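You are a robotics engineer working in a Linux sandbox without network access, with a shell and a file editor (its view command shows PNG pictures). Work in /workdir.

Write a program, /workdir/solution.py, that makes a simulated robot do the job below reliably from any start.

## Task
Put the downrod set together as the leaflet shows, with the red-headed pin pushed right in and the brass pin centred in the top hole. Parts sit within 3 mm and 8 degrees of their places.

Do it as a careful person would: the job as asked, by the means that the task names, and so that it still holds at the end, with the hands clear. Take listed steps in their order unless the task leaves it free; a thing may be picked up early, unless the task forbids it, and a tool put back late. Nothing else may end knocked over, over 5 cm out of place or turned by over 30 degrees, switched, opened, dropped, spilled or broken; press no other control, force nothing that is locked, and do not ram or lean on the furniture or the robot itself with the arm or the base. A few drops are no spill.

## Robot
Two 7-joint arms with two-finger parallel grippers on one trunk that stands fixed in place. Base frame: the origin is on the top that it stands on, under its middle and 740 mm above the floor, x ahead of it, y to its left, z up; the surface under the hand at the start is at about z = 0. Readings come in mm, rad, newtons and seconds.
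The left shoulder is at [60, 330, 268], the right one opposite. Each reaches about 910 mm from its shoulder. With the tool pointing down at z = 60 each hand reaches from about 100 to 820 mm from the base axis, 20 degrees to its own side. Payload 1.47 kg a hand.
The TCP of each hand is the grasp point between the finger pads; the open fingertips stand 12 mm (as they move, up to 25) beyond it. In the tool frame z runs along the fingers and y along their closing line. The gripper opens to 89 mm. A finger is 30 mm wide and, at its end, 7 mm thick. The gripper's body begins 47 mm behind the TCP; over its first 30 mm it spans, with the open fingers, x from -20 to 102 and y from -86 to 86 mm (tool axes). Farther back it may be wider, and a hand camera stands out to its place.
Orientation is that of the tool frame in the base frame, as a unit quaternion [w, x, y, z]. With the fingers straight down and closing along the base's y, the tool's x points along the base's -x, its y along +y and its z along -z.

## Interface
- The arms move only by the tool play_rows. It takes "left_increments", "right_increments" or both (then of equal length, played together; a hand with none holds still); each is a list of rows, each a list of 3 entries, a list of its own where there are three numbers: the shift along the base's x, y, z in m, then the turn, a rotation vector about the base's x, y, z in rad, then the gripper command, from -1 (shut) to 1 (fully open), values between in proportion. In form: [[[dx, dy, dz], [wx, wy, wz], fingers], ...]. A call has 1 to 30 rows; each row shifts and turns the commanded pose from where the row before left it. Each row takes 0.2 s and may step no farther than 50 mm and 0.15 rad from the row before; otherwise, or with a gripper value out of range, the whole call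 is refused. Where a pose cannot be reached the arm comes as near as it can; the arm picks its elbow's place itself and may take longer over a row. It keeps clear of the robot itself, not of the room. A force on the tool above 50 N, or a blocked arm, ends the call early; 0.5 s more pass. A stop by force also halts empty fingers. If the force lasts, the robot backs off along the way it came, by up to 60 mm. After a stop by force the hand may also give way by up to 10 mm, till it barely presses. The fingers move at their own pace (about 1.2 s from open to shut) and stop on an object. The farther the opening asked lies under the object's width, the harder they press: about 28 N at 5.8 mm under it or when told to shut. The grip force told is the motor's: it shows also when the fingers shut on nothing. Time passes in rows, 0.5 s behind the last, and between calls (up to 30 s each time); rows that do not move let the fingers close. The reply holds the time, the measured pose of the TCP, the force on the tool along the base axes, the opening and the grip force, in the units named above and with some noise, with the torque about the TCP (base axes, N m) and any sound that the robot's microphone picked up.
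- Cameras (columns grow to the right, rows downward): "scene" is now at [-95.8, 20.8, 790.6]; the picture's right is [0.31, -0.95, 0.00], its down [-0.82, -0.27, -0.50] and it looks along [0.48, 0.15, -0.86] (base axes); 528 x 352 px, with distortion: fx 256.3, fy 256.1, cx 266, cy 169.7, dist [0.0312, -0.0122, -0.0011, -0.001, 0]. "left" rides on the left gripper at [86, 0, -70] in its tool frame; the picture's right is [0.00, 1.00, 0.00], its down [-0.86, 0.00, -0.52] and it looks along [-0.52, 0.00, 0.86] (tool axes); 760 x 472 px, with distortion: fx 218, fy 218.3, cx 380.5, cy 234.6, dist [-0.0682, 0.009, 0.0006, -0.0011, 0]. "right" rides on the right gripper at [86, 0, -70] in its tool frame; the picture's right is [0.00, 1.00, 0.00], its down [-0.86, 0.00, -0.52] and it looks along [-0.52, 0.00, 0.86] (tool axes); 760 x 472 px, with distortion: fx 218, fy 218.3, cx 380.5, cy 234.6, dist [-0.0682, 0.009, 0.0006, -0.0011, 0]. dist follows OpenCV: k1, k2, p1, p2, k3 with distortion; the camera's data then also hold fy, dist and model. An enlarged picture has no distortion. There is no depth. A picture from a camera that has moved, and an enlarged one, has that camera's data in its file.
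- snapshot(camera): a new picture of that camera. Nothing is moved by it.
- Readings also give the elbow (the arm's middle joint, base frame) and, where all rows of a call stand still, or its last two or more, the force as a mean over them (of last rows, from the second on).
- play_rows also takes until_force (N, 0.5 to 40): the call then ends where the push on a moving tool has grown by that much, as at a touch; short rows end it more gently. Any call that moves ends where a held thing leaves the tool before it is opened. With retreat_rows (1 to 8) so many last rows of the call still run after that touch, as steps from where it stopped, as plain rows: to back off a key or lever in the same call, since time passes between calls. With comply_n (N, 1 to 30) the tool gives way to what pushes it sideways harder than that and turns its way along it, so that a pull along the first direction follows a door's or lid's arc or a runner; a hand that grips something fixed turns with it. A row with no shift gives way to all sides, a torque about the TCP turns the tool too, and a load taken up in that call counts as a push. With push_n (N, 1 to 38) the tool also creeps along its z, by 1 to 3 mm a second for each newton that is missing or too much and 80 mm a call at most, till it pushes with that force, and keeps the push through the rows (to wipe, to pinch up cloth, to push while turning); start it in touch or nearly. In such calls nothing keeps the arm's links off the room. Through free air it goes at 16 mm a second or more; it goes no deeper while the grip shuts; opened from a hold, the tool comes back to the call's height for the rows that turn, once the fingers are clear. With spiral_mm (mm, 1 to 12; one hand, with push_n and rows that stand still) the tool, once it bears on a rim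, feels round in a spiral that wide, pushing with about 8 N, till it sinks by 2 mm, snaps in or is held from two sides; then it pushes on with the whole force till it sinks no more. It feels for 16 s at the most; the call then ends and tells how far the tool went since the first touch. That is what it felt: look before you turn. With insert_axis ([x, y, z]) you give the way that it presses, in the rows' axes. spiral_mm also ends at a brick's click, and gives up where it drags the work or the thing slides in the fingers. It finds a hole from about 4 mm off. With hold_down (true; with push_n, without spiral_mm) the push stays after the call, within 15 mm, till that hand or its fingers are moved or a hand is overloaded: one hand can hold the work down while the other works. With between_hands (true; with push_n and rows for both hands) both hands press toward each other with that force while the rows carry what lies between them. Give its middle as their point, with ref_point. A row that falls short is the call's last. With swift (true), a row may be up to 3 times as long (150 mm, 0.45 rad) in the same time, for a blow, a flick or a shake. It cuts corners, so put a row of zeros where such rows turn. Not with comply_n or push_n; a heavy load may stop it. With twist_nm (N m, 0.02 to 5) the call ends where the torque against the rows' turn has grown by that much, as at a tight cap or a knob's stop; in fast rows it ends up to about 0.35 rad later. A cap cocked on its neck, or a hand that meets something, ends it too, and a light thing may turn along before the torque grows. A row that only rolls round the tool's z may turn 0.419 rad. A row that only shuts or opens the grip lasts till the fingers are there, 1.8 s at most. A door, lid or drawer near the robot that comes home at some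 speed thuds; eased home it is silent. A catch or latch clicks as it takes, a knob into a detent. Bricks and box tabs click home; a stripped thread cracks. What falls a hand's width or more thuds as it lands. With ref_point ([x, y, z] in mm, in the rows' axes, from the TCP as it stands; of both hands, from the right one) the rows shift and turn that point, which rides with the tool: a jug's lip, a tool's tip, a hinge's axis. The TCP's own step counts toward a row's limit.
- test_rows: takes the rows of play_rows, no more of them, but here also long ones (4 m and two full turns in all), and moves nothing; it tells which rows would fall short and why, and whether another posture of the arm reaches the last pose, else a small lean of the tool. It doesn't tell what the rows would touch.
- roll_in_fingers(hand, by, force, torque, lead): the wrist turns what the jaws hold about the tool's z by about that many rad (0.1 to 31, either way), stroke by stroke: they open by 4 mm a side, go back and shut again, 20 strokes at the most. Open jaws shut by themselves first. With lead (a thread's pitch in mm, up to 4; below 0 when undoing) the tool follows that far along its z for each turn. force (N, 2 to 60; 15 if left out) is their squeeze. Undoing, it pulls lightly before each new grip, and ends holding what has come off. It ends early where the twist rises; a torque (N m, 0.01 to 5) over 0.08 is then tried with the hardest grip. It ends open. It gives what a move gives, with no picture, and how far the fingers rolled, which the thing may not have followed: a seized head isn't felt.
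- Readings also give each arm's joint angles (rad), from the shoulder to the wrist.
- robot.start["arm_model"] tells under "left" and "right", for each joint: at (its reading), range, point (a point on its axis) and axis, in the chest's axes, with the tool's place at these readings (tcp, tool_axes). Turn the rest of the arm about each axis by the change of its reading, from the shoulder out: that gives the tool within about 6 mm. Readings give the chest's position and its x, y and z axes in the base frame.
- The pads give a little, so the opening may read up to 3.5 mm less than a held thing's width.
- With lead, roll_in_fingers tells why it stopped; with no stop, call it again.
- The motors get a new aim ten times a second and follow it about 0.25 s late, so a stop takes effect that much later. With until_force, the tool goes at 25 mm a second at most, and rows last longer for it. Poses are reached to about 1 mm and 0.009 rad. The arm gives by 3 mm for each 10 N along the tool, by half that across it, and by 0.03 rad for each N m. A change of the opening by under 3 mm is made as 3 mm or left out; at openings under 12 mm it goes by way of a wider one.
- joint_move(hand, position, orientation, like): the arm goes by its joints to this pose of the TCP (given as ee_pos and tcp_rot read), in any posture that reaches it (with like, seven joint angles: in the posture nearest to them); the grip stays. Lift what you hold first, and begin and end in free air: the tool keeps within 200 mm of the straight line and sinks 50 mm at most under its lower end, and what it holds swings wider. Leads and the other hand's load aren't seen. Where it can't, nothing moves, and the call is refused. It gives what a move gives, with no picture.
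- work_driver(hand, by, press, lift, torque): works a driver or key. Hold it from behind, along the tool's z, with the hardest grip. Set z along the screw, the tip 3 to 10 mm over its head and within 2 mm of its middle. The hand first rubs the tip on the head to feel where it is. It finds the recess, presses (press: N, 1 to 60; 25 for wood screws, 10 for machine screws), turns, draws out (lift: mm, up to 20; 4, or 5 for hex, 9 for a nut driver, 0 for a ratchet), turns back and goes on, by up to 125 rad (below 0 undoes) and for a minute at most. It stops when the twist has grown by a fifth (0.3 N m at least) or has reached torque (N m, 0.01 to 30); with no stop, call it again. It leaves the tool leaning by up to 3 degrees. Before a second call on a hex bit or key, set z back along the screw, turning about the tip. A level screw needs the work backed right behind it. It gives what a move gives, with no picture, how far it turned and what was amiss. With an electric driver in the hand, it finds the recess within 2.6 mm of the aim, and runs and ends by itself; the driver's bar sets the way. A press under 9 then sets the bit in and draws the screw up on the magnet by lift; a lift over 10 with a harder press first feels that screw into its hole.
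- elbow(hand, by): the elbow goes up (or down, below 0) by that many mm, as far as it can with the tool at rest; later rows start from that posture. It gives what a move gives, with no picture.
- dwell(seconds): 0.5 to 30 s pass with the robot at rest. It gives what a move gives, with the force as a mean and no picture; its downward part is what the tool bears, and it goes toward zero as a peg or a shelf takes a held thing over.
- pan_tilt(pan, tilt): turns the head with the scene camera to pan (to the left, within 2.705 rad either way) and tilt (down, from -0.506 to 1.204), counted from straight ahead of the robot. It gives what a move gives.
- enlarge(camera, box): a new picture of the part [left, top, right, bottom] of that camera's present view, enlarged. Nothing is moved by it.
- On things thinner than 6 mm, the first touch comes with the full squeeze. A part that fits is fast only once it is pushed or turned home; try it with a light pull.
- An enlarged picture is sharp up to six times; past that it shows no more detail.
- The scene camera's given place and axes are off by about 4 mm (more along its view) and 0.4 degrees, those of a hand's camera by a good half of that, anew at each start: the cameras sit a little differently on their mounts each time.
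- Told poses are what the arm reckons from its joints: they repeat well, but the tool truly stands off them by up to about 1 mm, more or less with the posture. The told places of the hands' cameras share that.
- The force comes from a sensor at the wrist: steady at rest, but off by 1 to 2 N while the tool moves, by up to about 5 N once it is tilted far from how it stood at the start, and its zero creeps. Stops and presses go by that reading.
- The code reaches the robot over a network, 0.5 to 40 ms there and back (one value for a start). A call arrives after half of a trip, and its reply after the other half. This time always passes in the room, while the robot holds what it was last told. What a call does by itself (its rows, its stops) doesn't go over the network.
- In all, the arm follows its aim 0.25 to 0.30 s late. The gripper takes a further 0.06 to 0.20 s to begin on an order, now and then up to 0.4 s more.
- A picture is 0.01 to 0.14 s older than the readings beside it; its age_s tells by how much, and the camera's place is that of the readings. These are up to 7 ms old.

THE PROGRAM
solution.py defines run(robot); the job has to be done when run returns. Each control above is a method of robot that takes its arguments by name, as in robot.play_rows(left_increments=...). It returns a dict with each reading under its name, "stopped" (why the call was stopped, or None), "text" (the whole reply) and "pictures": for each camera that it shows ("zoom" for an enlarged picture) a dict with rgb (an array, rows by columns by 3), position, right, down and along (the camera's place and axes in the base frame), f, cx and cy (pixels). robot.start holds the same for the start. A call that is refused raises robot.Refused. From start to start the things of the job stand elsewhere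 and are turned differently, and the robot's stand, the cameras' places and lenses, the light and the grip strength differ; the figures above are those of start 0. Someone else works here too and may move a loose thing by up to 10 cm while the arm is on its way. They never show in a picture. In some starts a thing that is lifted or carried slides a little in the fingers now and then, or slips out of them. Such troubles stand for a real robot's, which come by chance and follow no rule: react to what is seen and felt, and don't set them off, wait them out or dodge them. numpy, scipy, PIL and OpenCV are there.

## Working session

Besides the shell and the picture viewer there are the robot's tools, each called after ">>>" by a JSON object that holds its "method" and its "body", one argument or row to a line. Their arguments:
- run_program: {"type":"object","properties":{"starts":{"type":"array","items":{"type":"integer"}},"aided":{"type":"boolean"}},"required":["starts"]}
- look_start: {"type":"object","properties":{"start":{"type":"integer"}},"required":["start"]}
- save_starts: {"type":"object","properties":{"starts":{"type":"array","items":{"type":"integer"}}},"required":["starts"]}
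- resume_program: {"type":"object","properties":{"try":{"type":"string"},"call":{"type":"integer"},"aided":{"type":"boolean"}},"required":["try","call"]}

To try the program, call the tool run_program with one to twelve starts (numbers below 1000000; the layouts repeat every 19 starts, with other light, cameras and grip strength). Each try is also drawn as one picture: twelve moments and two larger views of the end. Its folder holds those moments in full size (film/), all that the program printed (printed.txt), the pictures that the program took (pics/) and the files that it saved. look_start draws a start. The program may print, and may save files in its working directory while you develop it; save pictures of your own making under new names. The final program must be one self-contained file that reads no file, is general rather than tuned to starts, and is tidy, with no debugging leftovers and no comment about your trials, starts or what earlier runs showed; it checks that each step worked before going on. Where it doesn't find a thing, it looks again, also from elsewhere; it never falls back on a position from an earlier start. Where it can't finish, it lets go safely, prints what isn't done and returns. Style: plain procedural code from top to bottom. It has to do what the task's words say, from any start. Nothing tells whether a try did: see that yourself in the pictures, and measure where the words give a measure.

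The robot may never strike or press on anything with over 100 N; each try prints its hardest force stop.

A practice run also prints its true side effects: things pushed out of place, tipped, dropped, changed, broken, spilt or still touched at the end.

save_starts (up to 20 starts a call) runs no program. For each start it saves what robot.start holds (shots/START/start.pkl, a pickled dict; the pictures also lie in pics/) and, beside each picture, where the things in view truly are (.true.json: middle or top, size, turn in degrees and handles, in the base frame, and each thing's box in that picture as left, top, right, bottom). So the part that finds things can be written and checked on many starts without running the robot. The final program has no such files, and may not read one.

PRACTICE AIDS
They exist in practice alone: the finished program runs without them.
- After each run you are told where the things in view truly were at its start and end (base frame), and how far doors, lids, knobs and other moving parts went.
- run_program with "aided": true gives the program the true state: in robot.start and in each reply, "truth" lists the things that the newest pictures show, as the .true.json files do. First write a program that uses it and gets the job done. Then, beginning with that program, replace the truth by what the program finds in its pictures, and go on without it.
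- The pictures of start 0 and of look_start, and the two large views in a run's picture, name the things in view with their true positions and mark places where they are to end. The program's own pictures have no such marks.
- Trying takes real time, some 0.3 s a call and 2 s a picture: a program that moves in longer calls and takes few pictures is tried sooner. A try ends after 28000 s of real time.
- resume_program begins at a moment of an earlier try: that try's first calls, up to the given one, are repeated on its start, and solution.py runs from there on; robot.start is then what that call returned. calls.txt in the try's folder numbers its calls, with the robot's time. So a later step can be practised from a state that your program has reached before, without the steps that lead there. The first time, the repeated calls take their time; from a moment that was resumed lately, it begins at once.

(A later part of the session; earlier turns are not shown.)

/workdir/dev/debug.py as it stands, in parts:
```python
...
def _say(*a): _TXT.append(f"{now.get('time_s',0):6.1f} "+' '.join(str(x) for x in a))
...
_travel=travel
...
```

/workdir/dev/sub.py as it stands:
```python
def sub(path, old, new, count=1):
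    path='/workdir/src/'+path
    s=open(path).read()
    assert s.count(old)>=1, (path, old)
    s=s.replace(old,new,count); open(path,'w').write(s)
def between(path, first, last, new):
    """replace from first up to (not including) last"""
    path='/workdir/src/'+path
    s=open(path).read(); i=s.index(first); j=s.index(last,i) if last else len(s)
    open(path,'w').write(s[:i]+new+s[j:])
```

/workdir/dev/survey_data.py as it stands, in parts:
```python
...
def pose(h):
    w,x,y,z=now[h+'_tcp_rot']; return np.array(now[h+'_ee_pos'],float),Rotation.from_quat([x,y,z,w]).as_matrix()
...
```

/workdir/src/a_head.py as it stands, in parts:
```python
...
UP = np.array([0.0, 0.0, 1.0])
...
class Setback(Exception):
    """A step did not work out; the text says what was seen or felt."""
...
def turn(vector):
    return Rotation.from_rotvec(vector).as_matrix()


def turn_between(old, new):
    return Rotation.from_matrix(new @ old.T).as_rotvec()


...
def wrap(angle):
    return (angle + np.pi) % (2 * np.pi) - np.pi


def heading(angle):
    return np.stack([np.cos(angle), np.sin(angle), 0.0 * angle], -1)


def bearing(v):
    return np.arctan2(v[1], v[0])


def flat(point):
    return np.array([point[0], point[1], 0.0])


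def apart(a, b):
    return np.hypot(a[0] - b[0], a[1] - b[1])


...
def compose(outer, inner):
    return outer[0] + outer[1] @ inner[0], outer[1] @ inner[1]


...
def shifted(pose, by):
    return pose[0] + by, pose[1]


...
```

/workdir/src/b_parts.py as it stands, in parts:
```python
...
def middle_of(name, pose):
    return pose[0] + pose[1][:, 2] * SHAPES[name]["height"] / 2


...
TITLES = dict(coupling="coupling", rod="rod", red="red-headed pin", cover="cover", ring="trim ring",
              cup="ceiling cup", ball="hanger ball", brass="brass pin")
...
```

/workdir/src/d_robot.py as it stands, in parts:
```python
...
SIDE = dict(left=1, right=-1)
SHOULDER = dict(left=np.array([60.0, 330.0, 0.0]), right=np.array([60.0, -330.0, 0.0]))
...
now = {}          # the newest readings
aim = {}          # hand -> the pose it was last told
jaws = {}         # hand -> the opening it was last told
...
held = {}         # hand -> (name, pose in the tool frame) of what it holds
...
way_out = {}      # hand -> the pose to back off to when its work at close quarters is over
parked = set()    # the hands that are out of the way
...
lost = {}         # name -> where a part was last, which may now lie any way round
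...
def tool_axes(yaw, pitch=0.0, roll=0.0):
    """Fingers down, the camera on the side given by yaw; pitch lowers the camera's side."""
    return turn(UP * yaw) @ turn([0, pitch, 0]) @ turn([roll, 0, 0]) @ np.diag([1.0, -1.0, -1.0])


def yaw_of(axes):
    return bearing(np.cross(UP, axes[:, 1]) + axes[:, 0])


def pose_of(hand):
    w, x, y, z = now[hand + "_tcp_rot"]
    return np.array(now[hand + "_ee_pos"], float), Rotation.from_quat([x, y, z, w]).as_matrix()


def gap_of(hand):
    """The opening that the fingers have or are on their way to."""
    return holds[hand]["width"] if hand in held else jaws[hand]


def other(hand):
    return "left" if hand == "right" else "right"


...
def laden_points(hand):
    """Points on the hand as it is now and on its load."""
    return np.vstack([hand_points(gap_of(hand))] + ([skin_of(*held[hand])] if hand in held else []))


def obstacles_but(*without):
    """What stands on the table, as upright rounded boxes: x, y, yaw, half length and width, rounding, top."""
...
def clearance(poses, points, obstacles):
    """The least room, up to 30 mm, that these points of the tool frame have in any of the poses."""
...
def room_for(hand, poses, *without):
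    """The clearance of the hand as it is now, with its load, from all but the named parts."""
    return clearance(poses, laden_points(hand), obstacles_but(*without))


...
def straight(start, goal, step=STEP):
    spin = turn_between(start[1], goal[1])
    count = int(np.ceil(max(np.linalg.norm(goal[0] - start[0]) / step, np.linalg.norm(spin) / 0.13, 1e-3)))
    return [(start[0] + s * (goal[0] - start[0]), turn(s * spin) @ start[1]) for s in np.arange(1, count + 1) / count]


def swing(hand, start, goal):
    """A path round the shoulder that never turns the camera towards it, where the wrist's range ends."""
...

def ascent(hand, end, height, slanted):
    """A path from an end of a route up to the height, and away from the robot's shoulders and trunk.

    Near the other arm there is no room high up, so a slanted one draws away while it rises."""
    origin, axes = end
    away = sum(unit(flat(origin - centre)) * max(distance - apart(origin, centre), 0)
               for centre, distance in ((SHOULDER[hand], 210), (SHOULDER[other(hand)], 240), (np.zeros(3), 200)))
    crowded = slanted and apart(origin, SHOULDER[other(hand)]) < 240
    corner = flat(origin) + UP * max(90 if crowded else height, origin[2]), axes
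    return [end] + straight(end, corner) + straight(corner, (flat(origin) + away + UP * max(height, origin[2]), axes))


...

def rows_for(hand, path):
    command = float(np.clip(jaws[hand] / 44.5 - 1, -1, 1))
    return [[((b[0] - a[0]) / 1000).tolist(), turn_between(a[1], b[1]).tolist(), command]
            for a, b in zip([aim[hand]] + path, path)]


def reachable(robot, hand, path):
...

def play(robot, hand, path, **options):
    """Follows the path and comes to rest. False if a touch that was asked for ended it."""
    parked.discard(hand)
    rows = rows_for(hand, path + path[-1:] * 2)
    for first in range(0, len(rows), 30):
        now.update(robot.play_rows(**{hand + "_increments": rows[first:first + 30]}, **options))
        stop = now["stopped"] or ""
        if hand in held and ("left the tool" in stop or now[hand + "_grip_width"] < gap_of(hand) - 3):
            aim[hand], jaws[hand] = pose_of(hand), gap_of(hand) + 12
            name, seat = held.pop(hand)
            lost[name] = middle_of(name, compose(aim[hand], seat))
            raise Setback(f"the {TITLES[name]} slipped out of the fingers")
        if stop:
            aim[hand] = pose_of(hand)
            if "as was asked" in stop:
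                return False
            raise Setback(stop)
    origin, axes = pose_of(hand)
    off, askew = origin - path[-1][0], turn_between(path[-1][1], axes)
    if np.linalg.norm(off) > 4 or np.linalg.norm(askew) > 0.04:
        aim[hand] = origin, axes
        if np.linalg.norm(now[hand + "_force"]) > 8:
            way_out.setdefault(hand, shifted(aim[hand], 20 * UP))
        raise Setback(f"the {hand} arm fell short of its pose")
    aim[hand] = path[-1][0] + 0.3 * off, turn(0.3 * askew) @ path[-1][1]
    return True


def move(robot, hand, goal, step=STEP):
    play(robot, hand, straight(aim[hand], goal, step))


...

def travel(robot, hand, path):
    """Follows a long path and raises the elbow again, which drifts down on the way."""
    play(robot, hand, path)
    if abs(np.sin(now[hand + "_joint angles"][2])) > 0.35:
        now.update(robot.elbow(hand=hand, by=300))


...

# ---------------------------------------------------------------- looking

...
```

```bash
cd /workdir && cat src/b_parts.py dev/debug.py dev/build.sh; ls dev; ls runs | tail -15
```

```text
# ---------------------------------------------------------------- the things of the job

def solid(profile, holes=()):
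    """A solid of revolution from its (radius, z) profile; holes are the rims of its drillings.

    field tells the distance from it on a 0.2 mm grid of its section; skin is points all over it."""
    profile = np.array(profile, float)
    radius, height = profile.max(0)
    section = np.zeros((int(height * 5) + 300, int(radius * 5) + 150), np.uint8)
    cv2.fillPoly(section, [np.round((profile * 5 + [0, 150]) * 16).astype(np.int32)], 1, shift=4)
    outside, inside = [cv2.distanceTransform(image, cv2.DIST_L2, 5) for image in (1 - section, section)]
    rims = np.vstack([np.linspace(a, b, int(np.linalg.norm(b - a) / 12) + 1, endpoint=False)
                      for a, b in zip(profile, np.roll(profile, -1, 0))])
    return dict(profile=profile, radius=radius, height=height, holes=list(holes), field=(outside - inside) / 5,
                skin=np.vstack([circle(r, z, 8 + 4 * int(r / 12)) for r, z in rims]))


def gap_to(shape, points):
    """How far points in the solid's own frame are from it, true up to 30 mm; below 0 inside it."""
    rows, columns = shape["field"].shape
    r = np.minimum(np.round(np.hypot(points[..., 0], points[..., 1]) * 5).astype(int), columns - 1)
    return shape["field"][np.clip(np.round(points[..., 2] * 5 + 150).astype(int), 0, rows - 1), r]


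def skin_of(name, pose):
    return pose[0] + SHAPES[name]["skin"] @ pose[1].T


def middle_of(name, pose):
    return pose[0] + pose[1][:, 2] * SHAPES[name]["height"] / 2


def upright(pose):
    return pose[1][2, 2] > 0.98


def reversed_pose(name, pose):
    """The pose of the part in the same place with its ends swapped."""
    return pose[0] + SHAPES[name]["height"] * pose[1][:, 2], pose[1] @ turn([np.pi, 0, 0])


def cross_hole(wall, z, radius):
    y, dz, _ = circle(radius, 0, 20).T
    return [np.column_stack([side * np.sqrt(wall ** 2 - y ** 2), y, z + dz]) for side in (1, -1)]


SOCKET_FLOOR, SOCKET_RADIUS, SOCKET_HOLE, SOCKET_TOP = 5.0, 16.0, 22.0, 36.0
ROD_RADIUS, ROD_HOLE, ROD_LENGTH = 10.5, 128.0, 145.0
RED_SHAFT = 36.0

SHAPES = dict(
    coupling=solid([(10.8, 0), (36, 0), (36, 4.5), (18, 4.5), (16, 6.5), (16, 36), (11.8, 36), (10.8, 34.2)],
                   cross_hole(SOCKET_RADIUS, SOCKET_HOLE, 3.25)
                   + [circle(2.7, 4.5, 14) + 27 * heading(np.radians(a)) for a in (45, 135, 225, 315)]),
    rod=solid([(8.6, 0), (9.7, 0), (10.5, 0.8), (10.5, 144.2), (9.7, 145), (8.6, 145)],
              cross_hole(ROD_RADIUS, 17, 3.2) + cross_hole(ROD_RADIUS, ROD_HOLE, 3.2)),
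    red=solid([(0, 0), (1.2, 0), (3, 2.8), (3, 36), (6.5, 36), (6.5, 49), (5.7, 50), (0, 50)]),
    cover=solid([(38, 0), (40, 0), (40, 22), (37, 26), (28, 32), (16.7, 35), (16.7, 45.2), (15.9, 46),
                 (10.9, 46), (10.9, 32), (38, 22)]),
    ring=solid([(11.9, 0), (23.4, 0), (24, 0.6), (24, 10.4), (23.4, 11), (11.9, 11), (10.95, 9.9), (10.95, 1)]),
    cup=solid([(11.2, 0), (22, 0), (28, 4), (32, 8), (40, 18), (46.4, 29), (49.3, 39), (50, 46), (48.4, 46),
               (47.5, 39), (44.5, 29), (38.5, 18.5), (31, 9), (27, 5), (22, 2.5), (11.2, 1.6)]),
    ball=solid([(12, 0), (15.5, 0), (19, 5), (21.2, 11), (22.5, 17), (23, 23), (23, 29), (22, 30), (12, 30),
                (11, 29), (11, 1)]),
    brass=solid([(0, 0), (1.2, 0), (3, 2.8), (3, 39.2), (1.2, 42), (0, 42)]),
)
PINS = ("red", "brass")
TITLES = dict(coupling="coupling", rod="rod", red="red-headed pin", cover="cover", ring="trim ring",
              cup="ceiling cup", ball="hanger ball", brass="brass pin")

# How high each part's lower face lies on the finished set.
SEATS = dict(cover=6.0, ring=52.4, cup=63.4, ball=66.0)

# A pin's hole: its height, the radius of its wall and how far past its middle the pin's tip belongs.
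# The pin, in about this hold, starts lead before the wall and aim over the hole, with the hand at one of these rolls.
PIN_HOLES = dict(
    red=dict(height=SOCKET_HOLE, wall=SOCKET_RADIUS, home=RED_SHAFT - SOCKET_RADIUS, lead=20, aim=-1.0,
             hold=(np.array([54, 0, 20.5]), turn([0, -np.pi / 2, 0])), rolls=(0.6, -0.6, 0.8, -0.8)),
    brass=dict(height=SOCKET_FLOOR + ROD_HOLE, wall=ROD_RADIUS, home=SHAPES["brass"]["height"] / 2, lead=45, aim=0.4,
               hold=(np.array([49, 0, 22.5]), turn([0, -np.pi / 2, 0])), rolls=(0.0, 0.3, -0.3)),
)

# For a standing part: its width between the pads and the height of the fingertips on it.
GRIPS = dict(coupling=(32, 16), rod=(21, 112), cover=(33.3, 36), ring=(48, 1.5), cup=(5.5, 36), ball=(45.6, 18))
CUP_WALL = 46.5

# For a part that has fallen over: its width where it is widest, and how far along its z that is.
WAISTS = dict(coupling=(72, 2.5), rod=(21, 110), cover=(80, 11), ring=(48, 5.5), ball=(45.6, 24))

# The pin rest, a plate with five posts: x, y, half length, half width and height of each.
REST_BLOCKS = [(0, 0, 45, 32, 3.5), (-28, 22, 7, 2, 17), (-28, -2, 7, 2, 17), (-28, -17, 3, 4.5, 9.5),
               (28, 16, 7, 2, 17), (28, -16, 7, 2, 17)]


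def wire_frame(blocks):
    """A thing known by the edges of its upright blocks, all but the first standing on the first."""
    lines, floor = [], blocks[0][4]
    for x, y, length, width, height in blocks:
        corners = [np.array([x + i * length, y + j * width, floor]) for i, j in ((1, 1), (1, -1), (-1, -1), (-1, 1))]
        lines += zip(corners, np.roll(corners, 1, 0))
        lines += [(corner, flat(corner) + height * UP) for corner in corners if height > floor]
    points = [np.linspace(a, b, int(np.linalg.norm(b - a) / 2) + 2)[1:-1] for a, b in lines]
    tangents = [np.tile(unit(b - a), (len(line), 1)) for (a, b), line in zip(lines, points)]
    return dict(wires=(np.vstack(points), np.vstack(tangents)))


SHAPES["rest"] = wire_frame(REST_BLOCKS)

# What tells a standing part from above: level circles (radius, z) that are rims, and those of its colour.
SIGNS = dict(
    coupling=dict(rims=[(36, 4), (16, 36), (11, 36)], colour="pale", faces=[(22, 4), (32, 4)]),
    rod=dict(rims=[(10.5, 145)], colour="dark", faces=[(7, 50), (7, 80), (7, 110), (7, 140)]),
    cover=dict(rims=[(40, 2), (40, 22), (16.7, 46), (11, 46)], colour="dark", faces=[(24, 33), (34, 24)]),
    ring=dict(rims=[(24, 11), (11, 11)], colour="gold", faces=[(17.5, 11)]),
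    cup=dict(rims=[(50, 46), (11.2, 1)], colour="dark", faces=[(44, 46), (30, 30)]),
    ball=dict(rims=[(23, 30), (11, 30)], colour="dark", faces=[(17, 30)]),
)

USUAL_SCORE = dict(coupling=0.58, rod=0.75, red=0.58, cover=0.7, ring=0.8, cup=0.76, ball=0.82, brass=0.74)

# The leaflet is a sloping board; this is how dark its print is, coarsely.
LEAFLET_WIDTH, LEAFLET_FACE, LEAFLET_DEPTH, LEAFLET_SLOPE = 420.0, 300.0, 193.0, np.radians(62)
LEAFLET_PRINT = (
    ".+++++++++.+++..............",
    ".....++....++....+..+++...+.",
    "....+++....+....++..+#+..++.",
    "........#....+.....+....#+..",
    "..+#....#....#.....#...+##..",
    ".+##++..#....#....###...#+..",
    ".+++++..#....#+...###..+##+.",
    "........++..++++..+++.+####.",
    "++..##+..+##+.+++..+..+++++.",
    "...+.....+++..+..+###+......",
    ".+###..+##..+##+.#####+####.",
    "..##+.+###+.####.+###+#####+",
    "..+#...+##...##+.+###++####.",
    "..##+..###..+##+.####+.+##..",
    "..+++..+++..+++++.+++....+++",
)


# ---- development hooks
import pickle as _pk, sys as _sys, traceback as _tb, time as _time
_LOG=[]; _TXT=[]
np.set_printoptions(precision=2,suppress=True,linewidth=200)
def _say(*a): _TXT.append(f"{now.get('time_s',0):6.1f} "+' '.join(str(x) for x in a))
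def _caller(k=2):
    f=_sys._getframe(k); n=[]
    while f and len(n)<2:
        if not f.f_code.co_name.startswith(('<','_')): n.append(f.f_code.co_name) if f.f_code.co_name not in ('travel','go','first_reached','fit_load','play') else 0
        f=f.f_back
    return '<'.join(n)
_hv=hand_view
def hand_view(hand,picture):
    v=_hv(hand,picture)
    if '_log' not in picture:
        picture['_log']=dict(tag=_caller(3),h=hand,jpg=cv2.imencode('.jpg',picture['rgb'],[1,96])[1],draw={},i=len(_LOG)); _LOG.append(picture['_log'])
    picture['_log']['view']={k:x for k,x in v.items() if k!='rgb'}; v['log']=picture['_log']; return v
_fit=fit
def fit(name,views,pose,spread,reach,frame=LEVEL,pivot=0.0):
    p,s=_fit(name,views,pose,spread,reach,frame,pivot); c=_caller()
    if not c.startswith(("find_","any_att","quartered")):
        _say('  fit',name,c,'#',[v['log']['i'] for v in views],f'{s:.2f}','at',p[0],'d',frame.T@(p[0]-pose[0]),'rot',np.degrees(frame.T@turn_between(pose[1],p[1])),f'yaw {np.degrees(bearing(p[1][:,0])):.1f}')
        for v in views:
            v['log'].setdefault('fits',[]).append((name,pose,p,s))
            old=v['log']['draw'].get(name)
            if old is None or not c.startswith('pin_offset') or s>old[1]:
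                v['log']['draw'][name]=(traced(name,v,p,*outline(SHAPES[name],(v['eye']-p[0])@p[1]))[1],s)
    return p,s
_play=play
def play(robot,hand,path,**o):
    try: return _play(robot,hand,path,**o)
    finally: _say(hand[0],_caller(),len(path),pose_of(hand)[0],f'yaw {np.degrees(yaw_of(pose_of(hand)[1])):.0f} lean {np.degrees(np.arccos(min(1,-pose_of(hand)[1][2,2]))):.0f}','F',now[hand+'_force'],'w',now[hand+'_grip_width'],'q',np.round(now[hand+'_joint angles'],1),(now['stopped'] or '')[:90],now['text'][now['text'].find('sound'):][:60] if 'sound' in now['text'] else '')
_reach=reachable
def reachable(robot,hand,path):
    class R:
        Refused=robot.Refused
        def test_rows(self,**k):
            r=robot.test_rows(**k); t=r['text']; _WHY[0]=t[t.find('('):].split(';')[0][:60]+f'/{len(list(k.values())[0])})'; return r
    _WHY=['refused']; ok=_reach(R(),hand,path)
    if not ok: _say('  unreachable',_WHY[0],hand,path[-1][0],f'yaw {np.degrees(yaw_of(path[-1][1])):.0f} lean {np.degrees(np.arccos(min(1,-path[-1][1][2,2]))):.0f}')
    return ok
_scan=scan
def scan(robot,hand):
    old=dict(parts); _scan(robot,hand); _say('  scan #',len(_LOG)-1,{n:middle_of(n,p)[:2].round().tolist() for n,p in parts.items() if old.get(n) is not p},'rest' in world and (world['rest'][0][:2],round(np.degrees(bearing(world['rest'][1][:,0])))))
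_cal=calibrate
def calibrate(robot,hand):
    r=_cal(robot,hand); _say('  cal',hand,cameras[hand]['mount']*[1,1,1,1e3,1e3,1e3],parts['coupling'][0],np.degrees(bearing(parts['coupling'][1][:,0]))); return r
_any=any_attitude
def any_attitude(name,views,point,yaw,reach):
    p,s=_any(name,views,point,yaw,reach); c=_caller()
    if s>0.45: _say('  attitude',name,c,'#',[v['log']['i'] for v in views],f'{s:.2f}','mid',middle_of(name,p),'axis',p[1][:,2])
    if not c.startswith('find_') or s>0.45:
        for v in views: v['log']['draw'][name+str(round(s,2))]=(traced(name,v,p,*outline(SHAPES[name],(v['eye']-p[0])@p[1]))[1],s)
    return p,s
_steady=steady_force
def steady_force(robot,hand,goal):
    d=goal[0]-aim[hand][0]; f=_steady(robot,hand,goal); _TXT.pop(); _say('    step',d,'at',pose_of(hand)[0],'F',f); return f
_travel=travel
def travel(robot,hand,path):
    _travel(robot,hand,path); q=np.round(now[hand+'_joint angles'],1)
    if str(q) not in _TXT[-1]: _say('  elbow',q,pose_of(hand)[0]-aim[hand][0])
_take=take
def take(robot,hand,name,grasp):
    _say('  take',name,{k:round(float(grasp[k]),1) for k in('cost','room','direct')}); _take(robot,hand,name,grasp)
_step=step
def step(robot,name):
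    _say('== STEP',name)
    try: _step(robot,name)
    except Setback as e: _say('!! SETBACK',e); raise
_run=run
def run(robot):
    try: _run(robot)
    finally:
        _pk.dump(_LOG,open('log.pkl','wb')); open('log.txt','w').write('\n'.join(_TXT)+'\n')
_go=go
def go(robot,hand,goal,then=()):
    n=len(_TXT); ok=_go(robot,hand,goal,then)
    if not ok and not (len(_TXT)>n and 'unreachable' in _TXT[-1]): _say('  no way',hand,goal[0],f'yaw {np.degrees(yaw_of(goal[1])):.0f} strain {strain(hand,goal):.0f} room {room_for(hand,[goal]):.1f} from room {room_for(hand,[aim[hand]]):.1f}')
    return ok
#!/bin/bash
cd /workdir; cat src/[a-f]_*.py > solution.py; [ "$1" = final ] || cat dev/debug.py >> solution.py; python3 -m py_compile solution.py && wc -l solution.py
base.py
build.sh
debug.py
exp_drop.py
feeds.py
layouts.py
meas.py
meas2.py
meas3.py
mont.py
mot.py
rect.py
shapes0.py
show.py
sub.py
survey_data.py
t2.py
t3.py
t4.py
t_detect.py
t_fallen.py
t_near.py
t_place.py
t_rest.py
t_restfit.py
t_restopt.py
t_rod.py
t_rod11.py
t_rod2.py
vis.py
023_start8
023_start9
024_start1
025_start19
025_start20
025_start21
025_start22
025_start23
025_start24
025_start25
025_start27
025_start28
025_start30
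025_start32
025_start37
```

```bash
cd /workdir && grep -n -E "STEP|SETBACK|unreachable|no way" runs/025_start32/log.txt | cut -c1-220 | awk 'NR<=14 || NR%25==0' | head -40; echo; grep -n -B12 -m1 "unreachable" runs/025_start32/log.txt | cut -c1-220 | tail -16
```

```text
7:  24.2 == STEP coupling
43: 132.7 == STEP rod
70: 178.8 == STEP red
153: 265.6 == STEP cover
176: 302.4 == STEP ring
177: 302.4   no way left [ 80.64  66.55 169.25] yaw -75 strain 0 room -8.6 from room 30.0
200: 337.6 == STEP cup
201: 337.6   no way left [ 144.67 -322.72  206.3 ] yaw -135 strain 7 room -20.0 from room 23.3
212: 353.8   unreachable (row 3: the arm is stretched/22) left [394.43 -33.61 147.3 ] yaw -30 lean 0
213: 353.8   unreachable (row 3: the arm is stretched/21) left [371.35 -27.28 147.3 ] yaw 0 lean 0
214: 353.8   unreachable (row 4: the arm is stretched/27) left [411.24 -50.64 147.3 ] yaw -60 lean 0
215: 353.8   unreachable (row 3: the arm is stretched/19) left [348.2  -33.32 147.3 ] yaw 30 lean 0
216: 353.8   unreachable (row 4: the arm is stretched/27) left [417.29 -73.79 147.3 ] yaw -90 lean 0
217: 353.8   unreachable (row 3: the arm is stretched/19) left [331.17 -50.14 147.3 ] yaw 60 lean 0
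228: 353.8   unreachable (row 4: the arm is stretched/27) left [417.29 -73.79 147.3 ] yaw -90 lean 0
254: 353.8   unreachable (row 3: the arm is stretched/30) left [219.11  25.96  62.98] yaw 165 lean 1
279: 353.8   unreachable (row 3: the arm is stretched/28) left [172.58  66.42  62.98] yaw -165 lean 1
304: 353.8   unreachable (row 3: the arm is stretched/27) left [214.04 139.11  62.98] yaw -105 lean 1
329: 353.8   unreachable (row 3: the arm is stretched/22) left [393.22 -33.47 147.41] yaw -30 lean 1
355: 353.8   unreachable (row 3: the arm is stretched/28) left [240.89 114.35  63.69] yaw -15 lean 1
380: 353.8   unreachable (row 4: the arm is stretched/29) left [301.61  82.96  63.69] yaw -45 lean 1
405: 353.8   unreachable (row 4: the arm is stretched/26) left [272.96  78.39  63.69] yaw -135 lean 1
430: 353.8   unreachable (row 4: the arm is stretched/30) left [297.26  93.85  63.69] yaw 15 lean 1
455: 353.8 !! SETBACK the ceiling cup cannot be brought over the rod
481: 353.8   unreachable (row 3: the arm is stretched/25) left [232.88  68.32  63.83] yaw -135 lean 1
506: 353.8   unreachable (row 4: the arm is stretched/27) left [314.31  39.01  63.83] yaw -105 lean 1
531: 353.8   unreachable (row 3: the arm is stretched/24) left [145.69  70.99  63.83] yaw 75 lean 1
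556: 353.8   unreachable (row 3: the arm is stretched/30) left [230.99 224.31  63.83] yaw -15 lean 1
582: 353.8   unreachable (row 3: the arm is stretched/23) left [185.73  81.02  63.97] yaw 75 lean 1
607: 353.8   unreachable (row 4: the arm is stretched/30) left [209.19 185.62  63.97] yaw 0 lean 1
632: 353.8   unreachable (row 3: the arm is stretched/25) left [202.83 118.32  63.97] yaw -135 lean 1

200- 337.6 == STEP cup
201- 337.6   no way left [ 144.67 -322.72  206.3 ] yaw -135 strain 7 room -20.0 from room 23.3
202- 342.9 l approach<pick 16 [ 247.5 -294.8  206.8] yaw -15 lean 0 F [0.5, 0.1, -0.4] w 23.9 q [ 1.3  0.7 -0.1  1.1  0.   1.3  1. ]  
203- 342.9   scan # 55 {'cup': [222.0, -397.0], 'ball': [233.0, -88.0], 'brass': [429.0, -200.0]} (array([ 290.73, -225.15]), 0)
204- 342.9   fit cup measure<pick # [56] 0.77 at [ 222.12 -396.74    0.  ] d [-0.08 -0.01  0.  ] rot [0. 0. 0.] yaw 0.0
205- 345.9 l approach<pick 4 [ 234.6 -351.6  107. ] yaw -15 lean 0 F [0.2, 0.0, -0.3] w 23.9 q [ 1.3  1.  -0.   0.8  0.   1.3  1.1]  
206- 345.9   fit cup measure<pick # [57] 0.74 at [ 221.81 -396.59    0.  ] d [-0.32  0.16  0.  ] rot [0. 0. 0.] yaw 0.0
207- 345.9   take cup {'cost': 0.0, 'room': 30.0, 'direct': 1.0}
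208- 347.4 l move<take 1 [ 234.6 -351.4  106.8] yaw -15 lean 0 F [0.1, -0.2, -0.4] w 23.9 q [ 1.3  1.  -0.   0.8  0.   1.3  1. ]  
209- 350.3 l feel<take 10 [ 234.1 -351.9   61.8] yaw -15 lean 0 F [0.1, -0.1, -0.3] w 23.9 q [ 1.3  1.1  0.   0.9 -0.   1.2  1.1]  
210- 352.3 l grip<take 2 [ 234.  -352.    61.9] yaw -15 lean 0 F [-0.4, 0.0, 0.4] w 5.6 q [ 1.3  1.1  0.   0.9 -0.   1.2  1.1]  
211- 353.8 l move<back_off 3 [ 233.6 -351.6  107.2] yaw -15 lean 0 F [0.3, -0.1, -0.9] w 5.6 q [ 1.3  1.   0.   0.8 -0.   1.3  1.1]  
212: 353.8   unreachable (row 3: the arm is stretched/22) left [394.43 -33.61 147.3 ] yaw -30 lean 0
```

```bash
cd /workdir && for s in 19 20 21 22 23 24 25 27 28 30 37; do echo "--- $s"; grep -E "SETBACK|unreachable|no way" runs/025_start$s/log.txt | cut -c1-170 | head -8; done
```

```text
--- 19
  56.4 !! SETBACK the coupling slipped out of the fingers
  80.9 !! SETBACK the coupling slipped out of the fingers
 358.4 !! SETBACK the cover slipped out of the fingers
 588.8 !! SETBACK could not get to the brass pin
 657.9 !! SETBACK there is no room to take the brass pin
 669.7 !! SETBACK there is no room to take the brass pin
 754.4 !! SETBACK could not get to the brass pin
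--- 20
  59.4 !! SETBACK the coupling slipped out of the fingers
 249.9   unreachable (row 29: the arm would meet the other arm/30) right [150.24 238.14  26.9 ] yaw 19 lean 0
 249.9   no way right [130.49 294.8  171.9 ] yaw 19 strain 6 room -29.9 from room 30.0
 260.0   unreachable (row 3: the arm would meet the other arm/6) right [149.47 235.15  27.78] yaw 23 lean 0
 363.3 !! SETBACK the cover slipped out of the fingers
 438.0 !! SETBACK the trim ring slipped out of the fingers
 509.0   no way left [100.84 -12.75 206.3 ] yaw -75 strain 0 room -1.7 from room 23.3
--- 21
 379.5   unreachable (row 13: the arm would meet the other arm/13) left [ 143.37 -126.06  147.2 ] yaw -90 lean 0
 379.5   unreachable (row 13: the arm would meet the other arm/13) left [ 149.99 -102.86  147.2 ] yaw -120 lean 0
--- 22
 180.2   no way right [ 43.27  82.18 171.9 ] yaw 89 strain 0 room -6.8 from room 30.0
 211.5   unreachable (row 6: the arm would meet the other arm/30) right [ 241.38 -103.22   36.73] yaw 104 lean 35
 211.5   unreachable (row 5: the arm would meet the other arm/30) right [221.52 -32.85  36.73] yaw -72 lean 35
 211.5 !! SETBACK the right hand cannot bring the red-headed pin to its hole
 211.5   unreachable (row 7: the arm would meet the other arm/15) right [107.24  85.34 280.  ] yaw 92 lean 1
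--- 23
 241.4   unreachable (row 20: the arm would meet the robot's body/23) left [194.3  103.67  37.01] yaw 62 lean 35
 241.4 !! SETBACK the left hand cannot bring the red-headed pin to its hole
 427.0   unreachable (row 29: the arm would meet the other arm/30) right [138.18 194.34  24.25] yaw 15 lean 0
 427.0   unreachable (row 30: the arm would meet the other arm/30) right [138.18 194.34  24.25] yaw 165 lean 0
 427.0   no way right [122.65 252.29 169.25] yaw 15 strain 5 room -23.1 from room 30.0
 427.0   no way right [153.71 252.29 169.25] yaw 165 strain 5 room -23.2 from room 30.0
 427.0   unreachable (row 30: the arm would meet the other arm/30) right [138.18 194.34  24.25] yaw -165 lean 0
 427.0   no way right [122.65 252.29 169.25] yaw -165 strain 6 room -23.1 from room 30.0
--- 24
 341.7 !! SETBACK the trim ring slipped out of the fingers
 515.5 !! SETBACK the brass pin slipped out of the fingers
--- 25
  26.8   no way left [350. 280. 380.] yaw 0 strain 0 room -75.5 from room 30.0
  26.8   no way left [350. 280. 380.] yaw 57 strain 1 room -92.1 from room 30.0
  26.8   no way left [350. 280. 380.] yaw -57 strain 1 room -41.4 from room 30.0
  26.8   no way left [286.66 290.92 380.  ] yaw 0 strain 3 room -36.6 from room 30.0
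  26.8   no way left [286.66 290.92 380.  ] yaw 57 strain 3 room -53.2 from room 30.0
  26.8   no way left [286.66 290.92 380.  ] yaw -57 strain 3 room -2.5 from room 30.0
  26.8   no way right [350. 280. 380.] yaw 0 strain 8 room -75.5 from room 30.0
  26.8   no way right [350. 280. 380.] yaw 57 strain 7 room -92.1 from room 30.0
--- 27
 196.6   no way left [174.87 -64.37  86.94] yaw -63 strain 0 room 23.5 from room 30.0
 315.8   unreachable (row 6: the arm would meet the other arm/21) left [ 230.5  -140.87  198.  ] yaw -59 lean 0
 315.8   unreachable (row 6: the arm would meet the other arm/18) left [ 230.5  -140.87  198.  ] yaw -85 lean 0
 315.8   unreachable (row 7: the arm would meet the other arm/25) left [ 230.5  -140.87  198.  ] yaw -34 lean 0
 333.4   no way right [207.48 210.36 169.25] yaw 75 strain 3 room 30.0 from room 30.0
 333.4   no way right [ 91.56 241.41 169.25] yaw 75 strain 4 room -20.3 from room 30.0
 333.4   unreachable (row 28: the arm would meet the other arm/30) right [149.52 225.88  24.25] yaw 0 lean 0
 333.4   unreachable (row 30: the arm would meet the other arm/30) right [149.52 225.88  24.25] yaw 180 lean 0
--- 28
  42.0   unreachable (row 24: the arm would meet the other arm/30) left [ 111.78 -143.54   40.34] yaw -90 lean 0
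 412.3   no way left [ 80.81  35.29 206.3 ] yaw -75 strain 0 room -16.1 from room 23.4
 430.3   unreachable (row 14: the arm would meet the other arm/15) left [ 104.22 -107.98  128.6 ] yaw -90 lean 0
 447.6   unreachable (row 2: the arm would meet the other arm/10) left [ 150.71 -108.17  198.  ] yaw -91 lean 0
 447.6   unreachable (row 1: the arm would meet the other arm/2) left [ 150.71 -108.17  198.  ] yaw -116 lean 0
 447.6   unreachable (row 2: the arm would meet the other arm/14) left [ 150.71 -108.17  198.  ] yaw -65 lean 0
 452.3 !! SETBACK the left arm fell short of its pose
 453.8   no way left [ 150.71 -108.17  198.  ] yaw -91 strain 0 room 29.2 from room 11.1
--- 30
  25.0   no way left [350. 280. 380.] yaw 0 strain 0 room -57.5 from room 30.0
  25.0   no way left [350. 280. 380.] yaw 57 strain 1 room -77.3 from room 30.0
  25.0   no way left [350. 280. 380.] yaw -57 strain 1 room -26.5 from room 30.0
  25.0   no way left [286.66 290.92 380.  ] yaw 0 strain 3 room -21.2 from room 30.0
  25.0   no way left [286.66 290.92 380.  ] yaw 57 strain 3 room -41.0 from room 30.0
  60.5   unreachable (row 20: the arm would meet the other arm/24) left [ 141.75 -236.91   40.34] yaw 15 lean 0
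 178.5   no way left [ 152.4  -272.96  171.9 ] yaw 49 strain 9 room -3.9 from room 23.1
 178.5   unreachable (row 21: the arm is stretched/28) left [ 197.75 -312.26   26.9 ] yaw 49 lean 0
--- 37
 123.8   no way right [378.98 117.78 260.  ] yaw 140 strain 4 room 30.0 from room 30.0
 123.8   no way right [378.98 117.78 300.  ] yaw 140 strain 4 room 30.0 from room 30.0
 123.8   no way right [378.98 117.78 350.  ] yaw 140 strain 4 room 30.0 from room 30.0
 123.8   no way right [378.98 117.78 260.  ] yaw 118 strain 4 room 30.0 from room 30.0
 123.8   no way right [378.98 117.78 300.  ] yaw 118 strain 4 room 30.0 from room 30.0
 123.8   no way right [378.98 117.78 350.  ] yaw 118 strain 4 room 30.0 from room 30.0
 123.8   no way right [378.98 117.78 260.  ] yaw 95 strain 4 room 30.0 from room 30.0
 123.8   no way right [378.98 117.78 300.  ] yaw 95 strain 4 room 30.0 from room 30.0
```

```bash
cd /workdir && ls shots | head -3 && python3 - <<'E'
import pickle,numpy as np,glob
np.set_printoptions(precision=1,suppress=True)
for f in sorted(glob.glob('shots/*/start.pkl'))[:3]:
    s=pickle.load(open(f,'rb'))
    m=s['arm_model']['left']
    print(f, s['chest position'])
    if f.endswith('0/start.pkl'):
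        print(m)
E
sed -n 445,480p runs/025_start28/log.txt | cut -c1-200 | head -5; grep -n "447.6" runs/025_start28/log.txt | head -3;  awk '$1>425 && $1<475' runs/025_start28/log.txt | cut -c1-200 | head -40
```

```text
0
1
10
shots/0/start.pkl [-0.3, -0.1, 267.9]
{'at': [-0.48398, -0.27035, 0.1302, 2.2527, 0.03787, 1.15733, 2.76774], 'range': [[-3.05433, 3.05433], [-2.02458, 2.05949], [-3.05433, 3.05433], [-0.05236, 3.15905], [-3.05433, 3.05433], [-1.65806, 3.10669], [-3.05433, 3.05433]], 'point': [[60.0, 330.0, 0.0], [60.0, 330.0, 0.0], [-9.3, 293.6, 282.4], [38.3, 310.9, 296.3], [360.4, 434.0, 229.6], [360.4, 434.0, 229.6], [431.1, 461.7, 132.6]], 'axis': [[0.0, 0.0, -1.0], [-0.4653, 0.8851, 0.0], [0.2364, 0.1243, -0.9637], [-0.3506, 0.9359, 0.0347], [-0.8525, -0.3342, 0.4018], [-0.365, 0.931, 0.0], [0.0, 0.0, 1.0]], 'slides': [False, False, False, False, False, False, False], 'tcp': [431.1, 461.8, -17.2], 'tool_axes': [[-1.0, 0.0003, 0.0], [0.0003, 1.0, 0.0], [0.0, 0.0, -1.0]]}
shots/1/start.pkl [-0.0, -0.0, 267.9]
shots/10/start.pkl [0.0, -0.1, 267.9]
{'at': [1.41145, -0.30439, -1.09799, 2.13192, -0.29479, 1.1671, -2.69043], 'range': [[-3.05433, 3.05433], [-2.02458, 2.05949], [-3.05433, 3.05433], [-0.05236, 3.15905], [-3.05433, 3.05433], [-1.65806, 3.10669], [-3.05433, 3.05433]], 'point': [[60.0, 330.0, 0.0], [60.0, 330.0, 0.0], [46.1, 416.7, 279.6], [95.8, 401.6, 286.7], [415.4, 271.9, 220.7], [415.4, 271.9, 220.7], [483.8, 238.7, 123.7]], 'axis': [[0.0, 0.0, -1.0], [0.9873, 0.1587, 0.0], [0.0476, -0.296, -0.954], [0.3147, 0.9109, -0.2669], [-0.828, 0.4009, 0.3921], [0.436, 0.9, 0.0003], [-0.0008, 0.0, 1.0]], 'slides': [False, False, False, False, False, False, False], 'tcp': [484.0, 238.7, -26.1], 'tool_axes': [[-1.0, -0.0001, -0.0008], [-0.0001, 1.0, 0.0], [0.0008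, 0.0, -1.0]]}
246: 447.6 l move<back_off 4 [111.6 -84.4 198.4] yaw -120 lean 1 F [-0.3, -0.3, -0.4] w 18.0 q [ 1.3 -0.2  0.1  2.3  0.   1.  -0.7]  
247: 447.6   unreachable (row 2: the arm would meet the other arm/10) left [ 150.71 -108.17  198.  ] yaw -91 lean 0
248: 447.6   unreachable (row 1: the arm would meet the other arm/2) left [ 150.71 -108.17  198.  ] yaw -116 lean 0
 426.6 l feel<take 10 [139.1  50.1  61.1] yaw -75 lean 0 F [-0.2, -0.1, 0.0] w 24.5 q [ 1.2 -0.3  0.2  2.9  0.1  0.5 -0.1]  
 428.7 l grip<take 2 [139.1  50.1  61.2] yaw -75 lean 0 F [-0.1, 0.1, 0.4] w 5.5 q [ 1.2 -0.3  0.2  2.9  0.1  0.5 -0.1]  
 430.3 l move<back_off 3 [138.7  50.  106.5] yaw -75 lean 0 F [-0.1, -0.2, -1.2] w 5.5 q [ 1.2 -0.4  0.1  2.8  0.1  0.7 -0.1]  
 430.3   unreachable (row 14: the arm would meet the other arm/15) left [ 104.22 -107.98  128.6 ] yaw -90 lean 0
 434.1 l thread<step 13 [158.3  -2.2 235.9] yaw -120 lean 0 F [-0.1, -0.1, -1.1] w 5.5 q [ 1.3 -0.4 -0.   2.4  0.   1.1 -0.8]  
 434.1   fit rod refit_rod<thread # [61] 0.81 at [ 150.75 -108.14    5.25] d [-0.24 -0.16  0.25] rot [ 0.01 -0.02 -0.  ] yaw 89.4
 434.1   fit cup measure_load<thread # [62] 0.68 at [198.01 -25.06 173.87] d [0.13 0.93 0.5 ] rot [-0.05 -0.72 -0.  ] yaw -44.6
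 436.5 l move<thread 5 [111.2 -84.6 236.4] yaw -120 lean 1 F [-0.2, -0.1, -1.0] w 5.5 q [ 1.3 -0.2  0.1  2.2  0.   1.1 -0.7]  
 438.3 l feel<lower 4 [111.3 -84.4 216.5] yaw -120 lean 1 F [-0.1, -0.1, -0.7] w 5.5 q [ 1.3 -0.2  0.1  2.3  0.   1.  -0.7]  
 441.1 l feel<lower 9 [111.  -84.2 204.4] yaw -120 lean 1 F [-0.2, -0.5, -0.7] w 5.5 q [ 1.3 -0.2  0.1  2.3  0.   1.  -0.7]  
 444.3 l feel<lower 11 [111.5 -84.1 148.8] yaw -120 lean 1 F [-0.1, -0.2, -1.1] w 5.5 q [ 1.3 -0.1  0.1  2.4  0.   0.8 -0.7]  
 445.8 l grip<let_go 2 [111.6 -84.3 148.9] yaw -120 lean 1 F [0.0, -0.2, -0.1] w 18.0 q [ 1.3 -0.1  0.1  2.4  0.   0.8 -0.7]  
 447.6 l move<back_off 4 [111.6 -84.4 198.4] yaw -120 lean 1 F [-0.3, -0.3, -0.4] w 18.0 q [ 1.3 -0.2  0.1  2.3  0.   1.  -0.7]  
 447.6   unreachable (row 2: the arm would meet the other arm/10) left [ 150.71 -108.17  198.  ] yaw -91 lean 0
 447.6   unreachable (row 1: the arm would meet the other arm/2) left [ 150.71 -108.17  198.  ] yaw -116 lean 0
 447.6   unreachable (row 2: the arm would meet the other arm/14) left [ 150.71 -108.17  198.  ] yaw -65 lean 0
 452.3 l park<measure_set 43 [ 27.  116.7 239.7] yaw -40 lean 1 F [-0.3, -0.3, -0.3] w 20.9 q [ 1.3 -1.   0.4  2.7  0.3  1.4  0.7]  
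 452.3 !! SETBACK the left arm fell short of its pose
 453.8 l recover<run 2 [ 26.6 116.7 280.4] yaw -40 lean 1 F [-0.2, -0.1, -0.3] w 20.9 q [ 1.2 -1.   0.3  2.6  0.3  1.5  0.7]  
 453.8   scan # 63 {} (array([ 291.27, -123.34]), 0)
 453.8 == STEP cup
 453.8   no way left [ 150.71 -108.17  198.  ] yaw -91 strain 0 room 29.2 from room 11.1
 453.8   no way left [ 150.71 -108.17  198.  ] yaw -65 strain 0 room 29.2 from room 11.1
 453.8   no way left [ 150.71 -108.17  198.  ] yaw -116 strain 1 room 29.2 from room 11.1
 463.4 l park<measure_set 37 [370.9 548.  338.8] yaw 150 lean 0 F [-0.3, -0.1, 0.0] w 20.9 q [-0.2 -0.4 -0.3  2.1 -0.1  1.4  2.1]  
 473.1 r measure_set<check_seat 37 [ 150.4 -108.2  198.8] yaw 89 lean 0 F [0.2, 0.3, 0.7] w 49.7 q [ 1.2 -0.8  0.   2.8  0.   1.2 -0.4]  
 473.1   fit rod refit_rod<measure_set # [64] 0.74 at [ 151.19 -107.91    5.3 ] d [0.49 0.26 0.3 ] rot [-0.3   0.06 -0.35] yaw 89.1
 473.1   fit cup check_seat<step # [65] 0.83 at [ 150.77 -107.79   62.4 ] d [-0.57 -0.64 -1.  ] rot [-0.2  -0.17  0.  ] yaw 0.0
 473.1 == STEP ball
```

```bash
cd /workdir && grep -n -E " (44[7-9]|45[0-2])\.[0-9]" runs/025_start28/calls.txt | cut -c1-420 | tail -8; head -3 runs/025_start28/calls.txt | cut -c1-300; grep -n -B6 -A3 "fell short" runs/025_start25/log.txt | cut -c1-200 | head -30
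```

```text
272:272 447.6 s play_rows
273:273 447.7 s test_rows
274:274 447.7 s test_rows
275:275 447.8 s test_rows
276:276 448.7 s play_rows
277:277 452.3 s play_rows
278:278 452.4 s test_rows
1 2.4 s play_rows
2 8.4 s play_rows
3 11.0 s play_rows
222- 357.8   fit cover measure<pick # [51] 0.65 at [ 184.26 -272.46    0.  ] d [ 0.05 -0.08  0.  ] rot [0. 0. 0.] yaw 0.0
223- 360.7 l approach<pick 4 [ 185.1 -272.1  106.7] yaw -90 lean 0 F [0.1, 0.3, -0.7] w 52.1 q [ 1.1  0.6  0.4  1.5 -0.3  1.  -0. ]  
224- 361.6   fit cover measure<pick # [52] 0.56 at [ 184.24 -272.26    0.  ] d [-0.02  0.19  0.  ] rot [0. 0. 0.] yaw 0.0
225- 361.6   take cover {'cost': 0.3, 'room': 15.6, 'direct': 1.0}
226- 363.1 l move<take 1 [ 185.2 -272.2  106.9] yaw -90 lean 0 F [0.1, 0.6, -0.9] w 52.1 q [ 1.1  0.6  0.4  1.5 -0.3  1.  -0. ]  
227- 363.8 l feel<take 10 [ 185.2 -272.5  105.8] yaw -90 lean 0 F [-0.2, -0.1, -0.8] w 52.1 q [ 1.1  0.6  0.4  1.5 -0.3  1.  -0. ]  
228: 363.8 !! SETBACK the left arm fell short of its pose
229- 365.2 l grip<retreat 2 [ 185.2 -272.5  105.9] yaw -90 lean 0 F [-0.2, -0.1, -0.6] w 52.1 q [ 1.1  0.6  0.4  1.5 -0.3  1.  -0. ]  
230- 366.4 l move<back_off 1 [ 185.2 -272.5  105.9] yaw -90 lean 0 F [-0.2, 0.2, -0.4] w 52.1 q [ 1.1  0.6  0.4  1.5 -0.3  1.  -0. ]  
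231- 370.6 l recover<run 16 [ 185.2 -272.4  280.1] yaw -90 lean 0 F [-0.2, -0.4, -0.1] w 52.1 q [ 1.1  0.5  0.4  1.2 -0.2  1.4 -0.1]  
```

```bash
cd /workdir && cp -r src src_bak_025 && PYTHONPATH=dev python3 - <<'E'
from sub import *
between('d_robot.py','def strain(hand, pose):','# ---------------------------------------------------------------- moving','''def roomy(hand, pose):
    """A place near the pose's where the hand, raised high, is well in reach and clear of the robot itself."""
    place, rival = flat(pose[0]), SHOULDER[other(hand)]
    limits = [(SHOULDER[hand], 210, 600), (np.zeros(3), 200, np.inf), (rival, 240, np.inf),
              (rival - 105 * flat(pose[1][:, 0]), 175, np.inf)]
    for centre, least, most in limits * 4:
        distance = max(apart(place, centre), 1.0)
        if not least <= distance <= most:
            place = centre + (place - centre) * min(max(distance, least), most) / distance
    return place


def strain(hand, pose):
    """A cost for how awkward a pose is for the arm; infinite where it is hopeless."""
    wrist = pose[0] - 247 * pose[1][:, 2]
    stretch = apart(wrist, SHOULDER[hand])
    twist = abs(wrap(yaw_of(pose[1]) - bearing(pose[0] - SHOULDER[hand])))
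    if twist > 2.6 or not 165 < stretch < 725 or apart(wrist, SHOULDER[other(hand)]) < 145:
        return np.inf
    return (0.2 * max(240 - stretch, 0) + 0.03 * max(stretch - 450, 0) + 0.8 * twist + 8 * max(twist - 2, 0)
            + 0.2 * apart(roomy(hand, pose), pose[0]))


''')
E
grep -n "def between" -A12 dev/sub.py; grep -n -A6 "0.2 \* apart(roomy" src/d_robot.py
```

```text
6:def between(path, first, last, new):
7-    """replace from first up to (not including) last"""
8-    path='/workdir/src/'+path
9-    s=open(path).read(); i=s.index(first); j=s.index(last,i) if last else len(s)
10-    open(path,'w').write(s[:i]+new+s[j:])
178:            + 0.2 * apart(roomy(hand, pose), pose[0]))
179-
180-
181-# ---------------------------------------------------------------- moving
182-
183-def straight(start, goal, step=STEP):
184-    spin = turn_between(start[1], goal[1])
```

```bash
cd /workdir && PYTHONPATH=dev python3 - <<'E'
from sub import *
between('d_robot.py','def ascent(hand, end, height, slanted):','def rows_for(hand, path):','''def ascent(hand, end, height, shares):
    """A path from an end of a route up to the height. Between these shares of its rise it draws to a roomy place."""
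    origin, axes = end
    top = max(height, origin[2])
    first, second = np.interp(shares, [0, 1], [np.clip(90, origin[2], top), top])
    place, path = roomy(hand, end), [end]
    for corner in (flat(origin) + first * UP, place + second * UP, place + top * UP):
        if np.linalg.norm(corner - path[-1][0]) > 0.01:
            path += straight(path[-1], (corner, axes))
    return path


def routes(hand, goal):
    """Clear ways to the goal: straight if it is near, then the lowest of each kind that goes up, across and down."""
    start = aim[hand]
    points, obstacles = laden_points(hand), obstacles_but()
    at_ends = min(18, clearance([start, goal], points, obstacles) - 0.5)
    if np.linalg.norm(goal[0] - start[0]) < 120 and np.linalg.norm(turn_between(start[1], goal[1])) < 0.3:
        if clearance(straight(start, goal, 10), points, obstacles) >= max(at_ends, 1):
            yield straight(start, goal)
    lowest = 62 - min((points @ axes[2]).min() for axes in (start[1], goal[1]))
    heights = np.arange(max(lowest, min(start[0][2], goal[0][2])), 420, 25)
    margins = (28, 14, at_ends) if hand in held else (14, at_ends)
    cramped = any(apart(roomy(hand, end), end[0]) > 1 for end in (start, goal))
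    for shares in ((0, 1), (0, 0.2), (1, 1)) if cramped else ((1, 1),):
        for across, height in itertools.product(margins, heights):
            up, down = [ascent(hand, end, height, shares) for end in (start, goal)]
            over = swing(hand, up[-1], down[-1])
            between = [((a[0] + b[0]) / 2, a[1]) for a, b in zip(over, over[1:])]
            if (clearance(up + down, points, obstacles) >= min(at_ends, max(at_ends - 4, 1))
                    and clearance(over + between, points, obstacles) >= across):
                yield up[1:] + over + down[-2::-1]
                break


''')
between('d_robot.py','def play(robot, hand, path, **options):','def move(robot, hand, goal','''def play(robot, hand, path, **options):
    """Follows the path and comes to rest. False if a touch that was asked for ended it."""
    parked.discard(hand)
    path = path + path[-1:] * 2
    rows = rows_for(hand, path)
    for first in range(0, len(rows), 30):
        now.update(robot.play_rows(**{hand + "_increments": rows[first:first + 30]}, **options))
        stop = now["stopped"] or ""
        origin, axes = aim[hand] = pose_of(hand)
        if hand in held and ("left the tool" in stop or now[hand + "_grip_width"] < gap_of(hand) - 3):
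            jaws[hand] = gap_of(hand) + 12
            name, seat = held.pop(hand)
            lost[name] = middle_of(name, compose(aim[hand], seat))
            raise Setback(f"the {TITLES[name]} slipped out of the fingers")
        if "as was asked" in stop:
            return False
        if stop:
            raise Setback(stop)
        due, slack = path[:first + 30][-1], 1 if first + 30 >= len(rows) else 4
        off, askew = origin - due[0], turn_between(due[1], axes)
        if np.linalg.norm(off) > 4 * slack or np.linalg.norm(askew) > 0.04 * slack:
            if np.linalg.norm(now[hand + "_force"]) > 8:
                way_out.setdefault(hand, shifted(aim[hand], 20 * UP))
            raise Setback(f"the {hand} arm fell short of its pose")
    aim[hand] = due[0] + 0.3 * off, turn(0.3 * askew) @ due[1]
    return True


''')
between('d_robot.py','def travel(robot, hand, path):','# ---------------------------------------------------------------- looking','''def travel(robot, hand, goal, then=()):
    """Travels to the goal if a way is clear and the poses after it can be reached as well.

    On a long way the elbow drifts down, so it is raised again."""
    for path in routes(hand, goal):
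        if reachable(robot, hand, path + list(then)):
            play(robot, hand, path)
            if abs(np.sin(now[hand + "_joint angles"][2])) > 0.35:
                now.update(robot.elbow(hand=hand, by=300))
            return True
    return False


def go(robot, hand, goal, then=()):
    """Travels to a place of work, once the other hand is out of the way."""
    if strain(hand, goal) == np.inf or room_for(hand, [goal]) < 2:
        return False
    park(robot, other(hand))
    return travel(robot, hand, goal, then)


def unwind(robot, hand):
    """Brings an empty arm whose shoulder has turned over back to its plain posture."""
    if np.cos(now[hand + "_joint angles"][2]) > 0 or hand in held:
        return
    for azimuth in SIDE[hand] * np.array([-0.85, -0.3, 0.4]):
        goal = SHOULDER[hand] + 440 * heading(azimuth) + 380 * UP, tool_axes(azimuth)
        if room_for(hand, [goal]) >= 30 and travel(robot, hand, goal):
            q = now[hand + "_joint angles"]
            like = [float(-SIDE[hand] * azimuth), float(q[1] * np.cos(q[2])), 0.0, q[3], 0.0, q[5], q[6]]
            now.update(robot.joint_move(hand=hand, position=now[hand + "_ee_pos"], orientation=now[hand + "_tcp_rot"],
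                                        like=like))
            aim[hand] = pose_of(hand)
            return


def park(robot, hand):
    """Takes the hand as far to its own side as the wall allows."""
    if hand in parked:
        return
    if hand not in held:
        jaws[hand] = 20.0
    unwind(robot, hand)
    for azimuth, radius in ((35, 380), (55, 300), (35, 280), (15, 250), (0, 220), (-15, 215), (-30, 215), (-45, 215)):
        azimuth = SIDE[hand] * np.radians(azimuth)
        goal = SHOULDER[hand] + radius * heading(azimuth) + 340 * UP, tool_axes(azimuth + SIDE[hand] * 2.0)
        if room_for(hand, [goal]) > 5 and travel(robot, hand, goal):
            parked.add(hand)
            return
    way_out[hand] = flat(aim[hand][0]) + UP * (max(aim[hand][0][2], 160) + 30), aim[hand][1]
    raise Setback(f"the {hand} hand cannot get out of the way")


''')
s=open('dev/debug.py').read()
s=s.replace('''def travel(robot,hand,path):
    _travel(robot,hand,path); q=np.round(now[hand+'_joint angles'],1)
    if str(q) not in _TXT[-1]: _say('  elbow',q,pose_of(hand)[0]-aim[hand][0])''','''def travel(robot,hand,goal,then=()):
    ok=_travel(robot,hand,goal,then); q=np.round(now[hand+'_joint angles'],1)
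    if ok and str(q) not in _TXT[-1]: _say('  elbow',q,pose_of(hand)[0]-aim[hand][0])
    return ok''')
open('dev/debug.py','w').write(s)
E
grep -n "route(" src/*.py dev/t_*.py | head; grep -h "play\|elbow" runs/025_start2*/log.txt | head -3
```

```text
 117.8   elbow [ 0.8  0.4  0.4  2.  -0.2  0.8 -0.8] [-0.06  0.2  -0.12]
 144.7   elbow [ 0.9  0.4  0.4  2.  -0.2  0.8 -1.3] [ 0.27 -0.07 -0.19]
 201.0   elbow [-0.1 -0.6 -0.3  2.3 -0.2  1.4  0.3] [ 0.   -0.34 -0.68]
```

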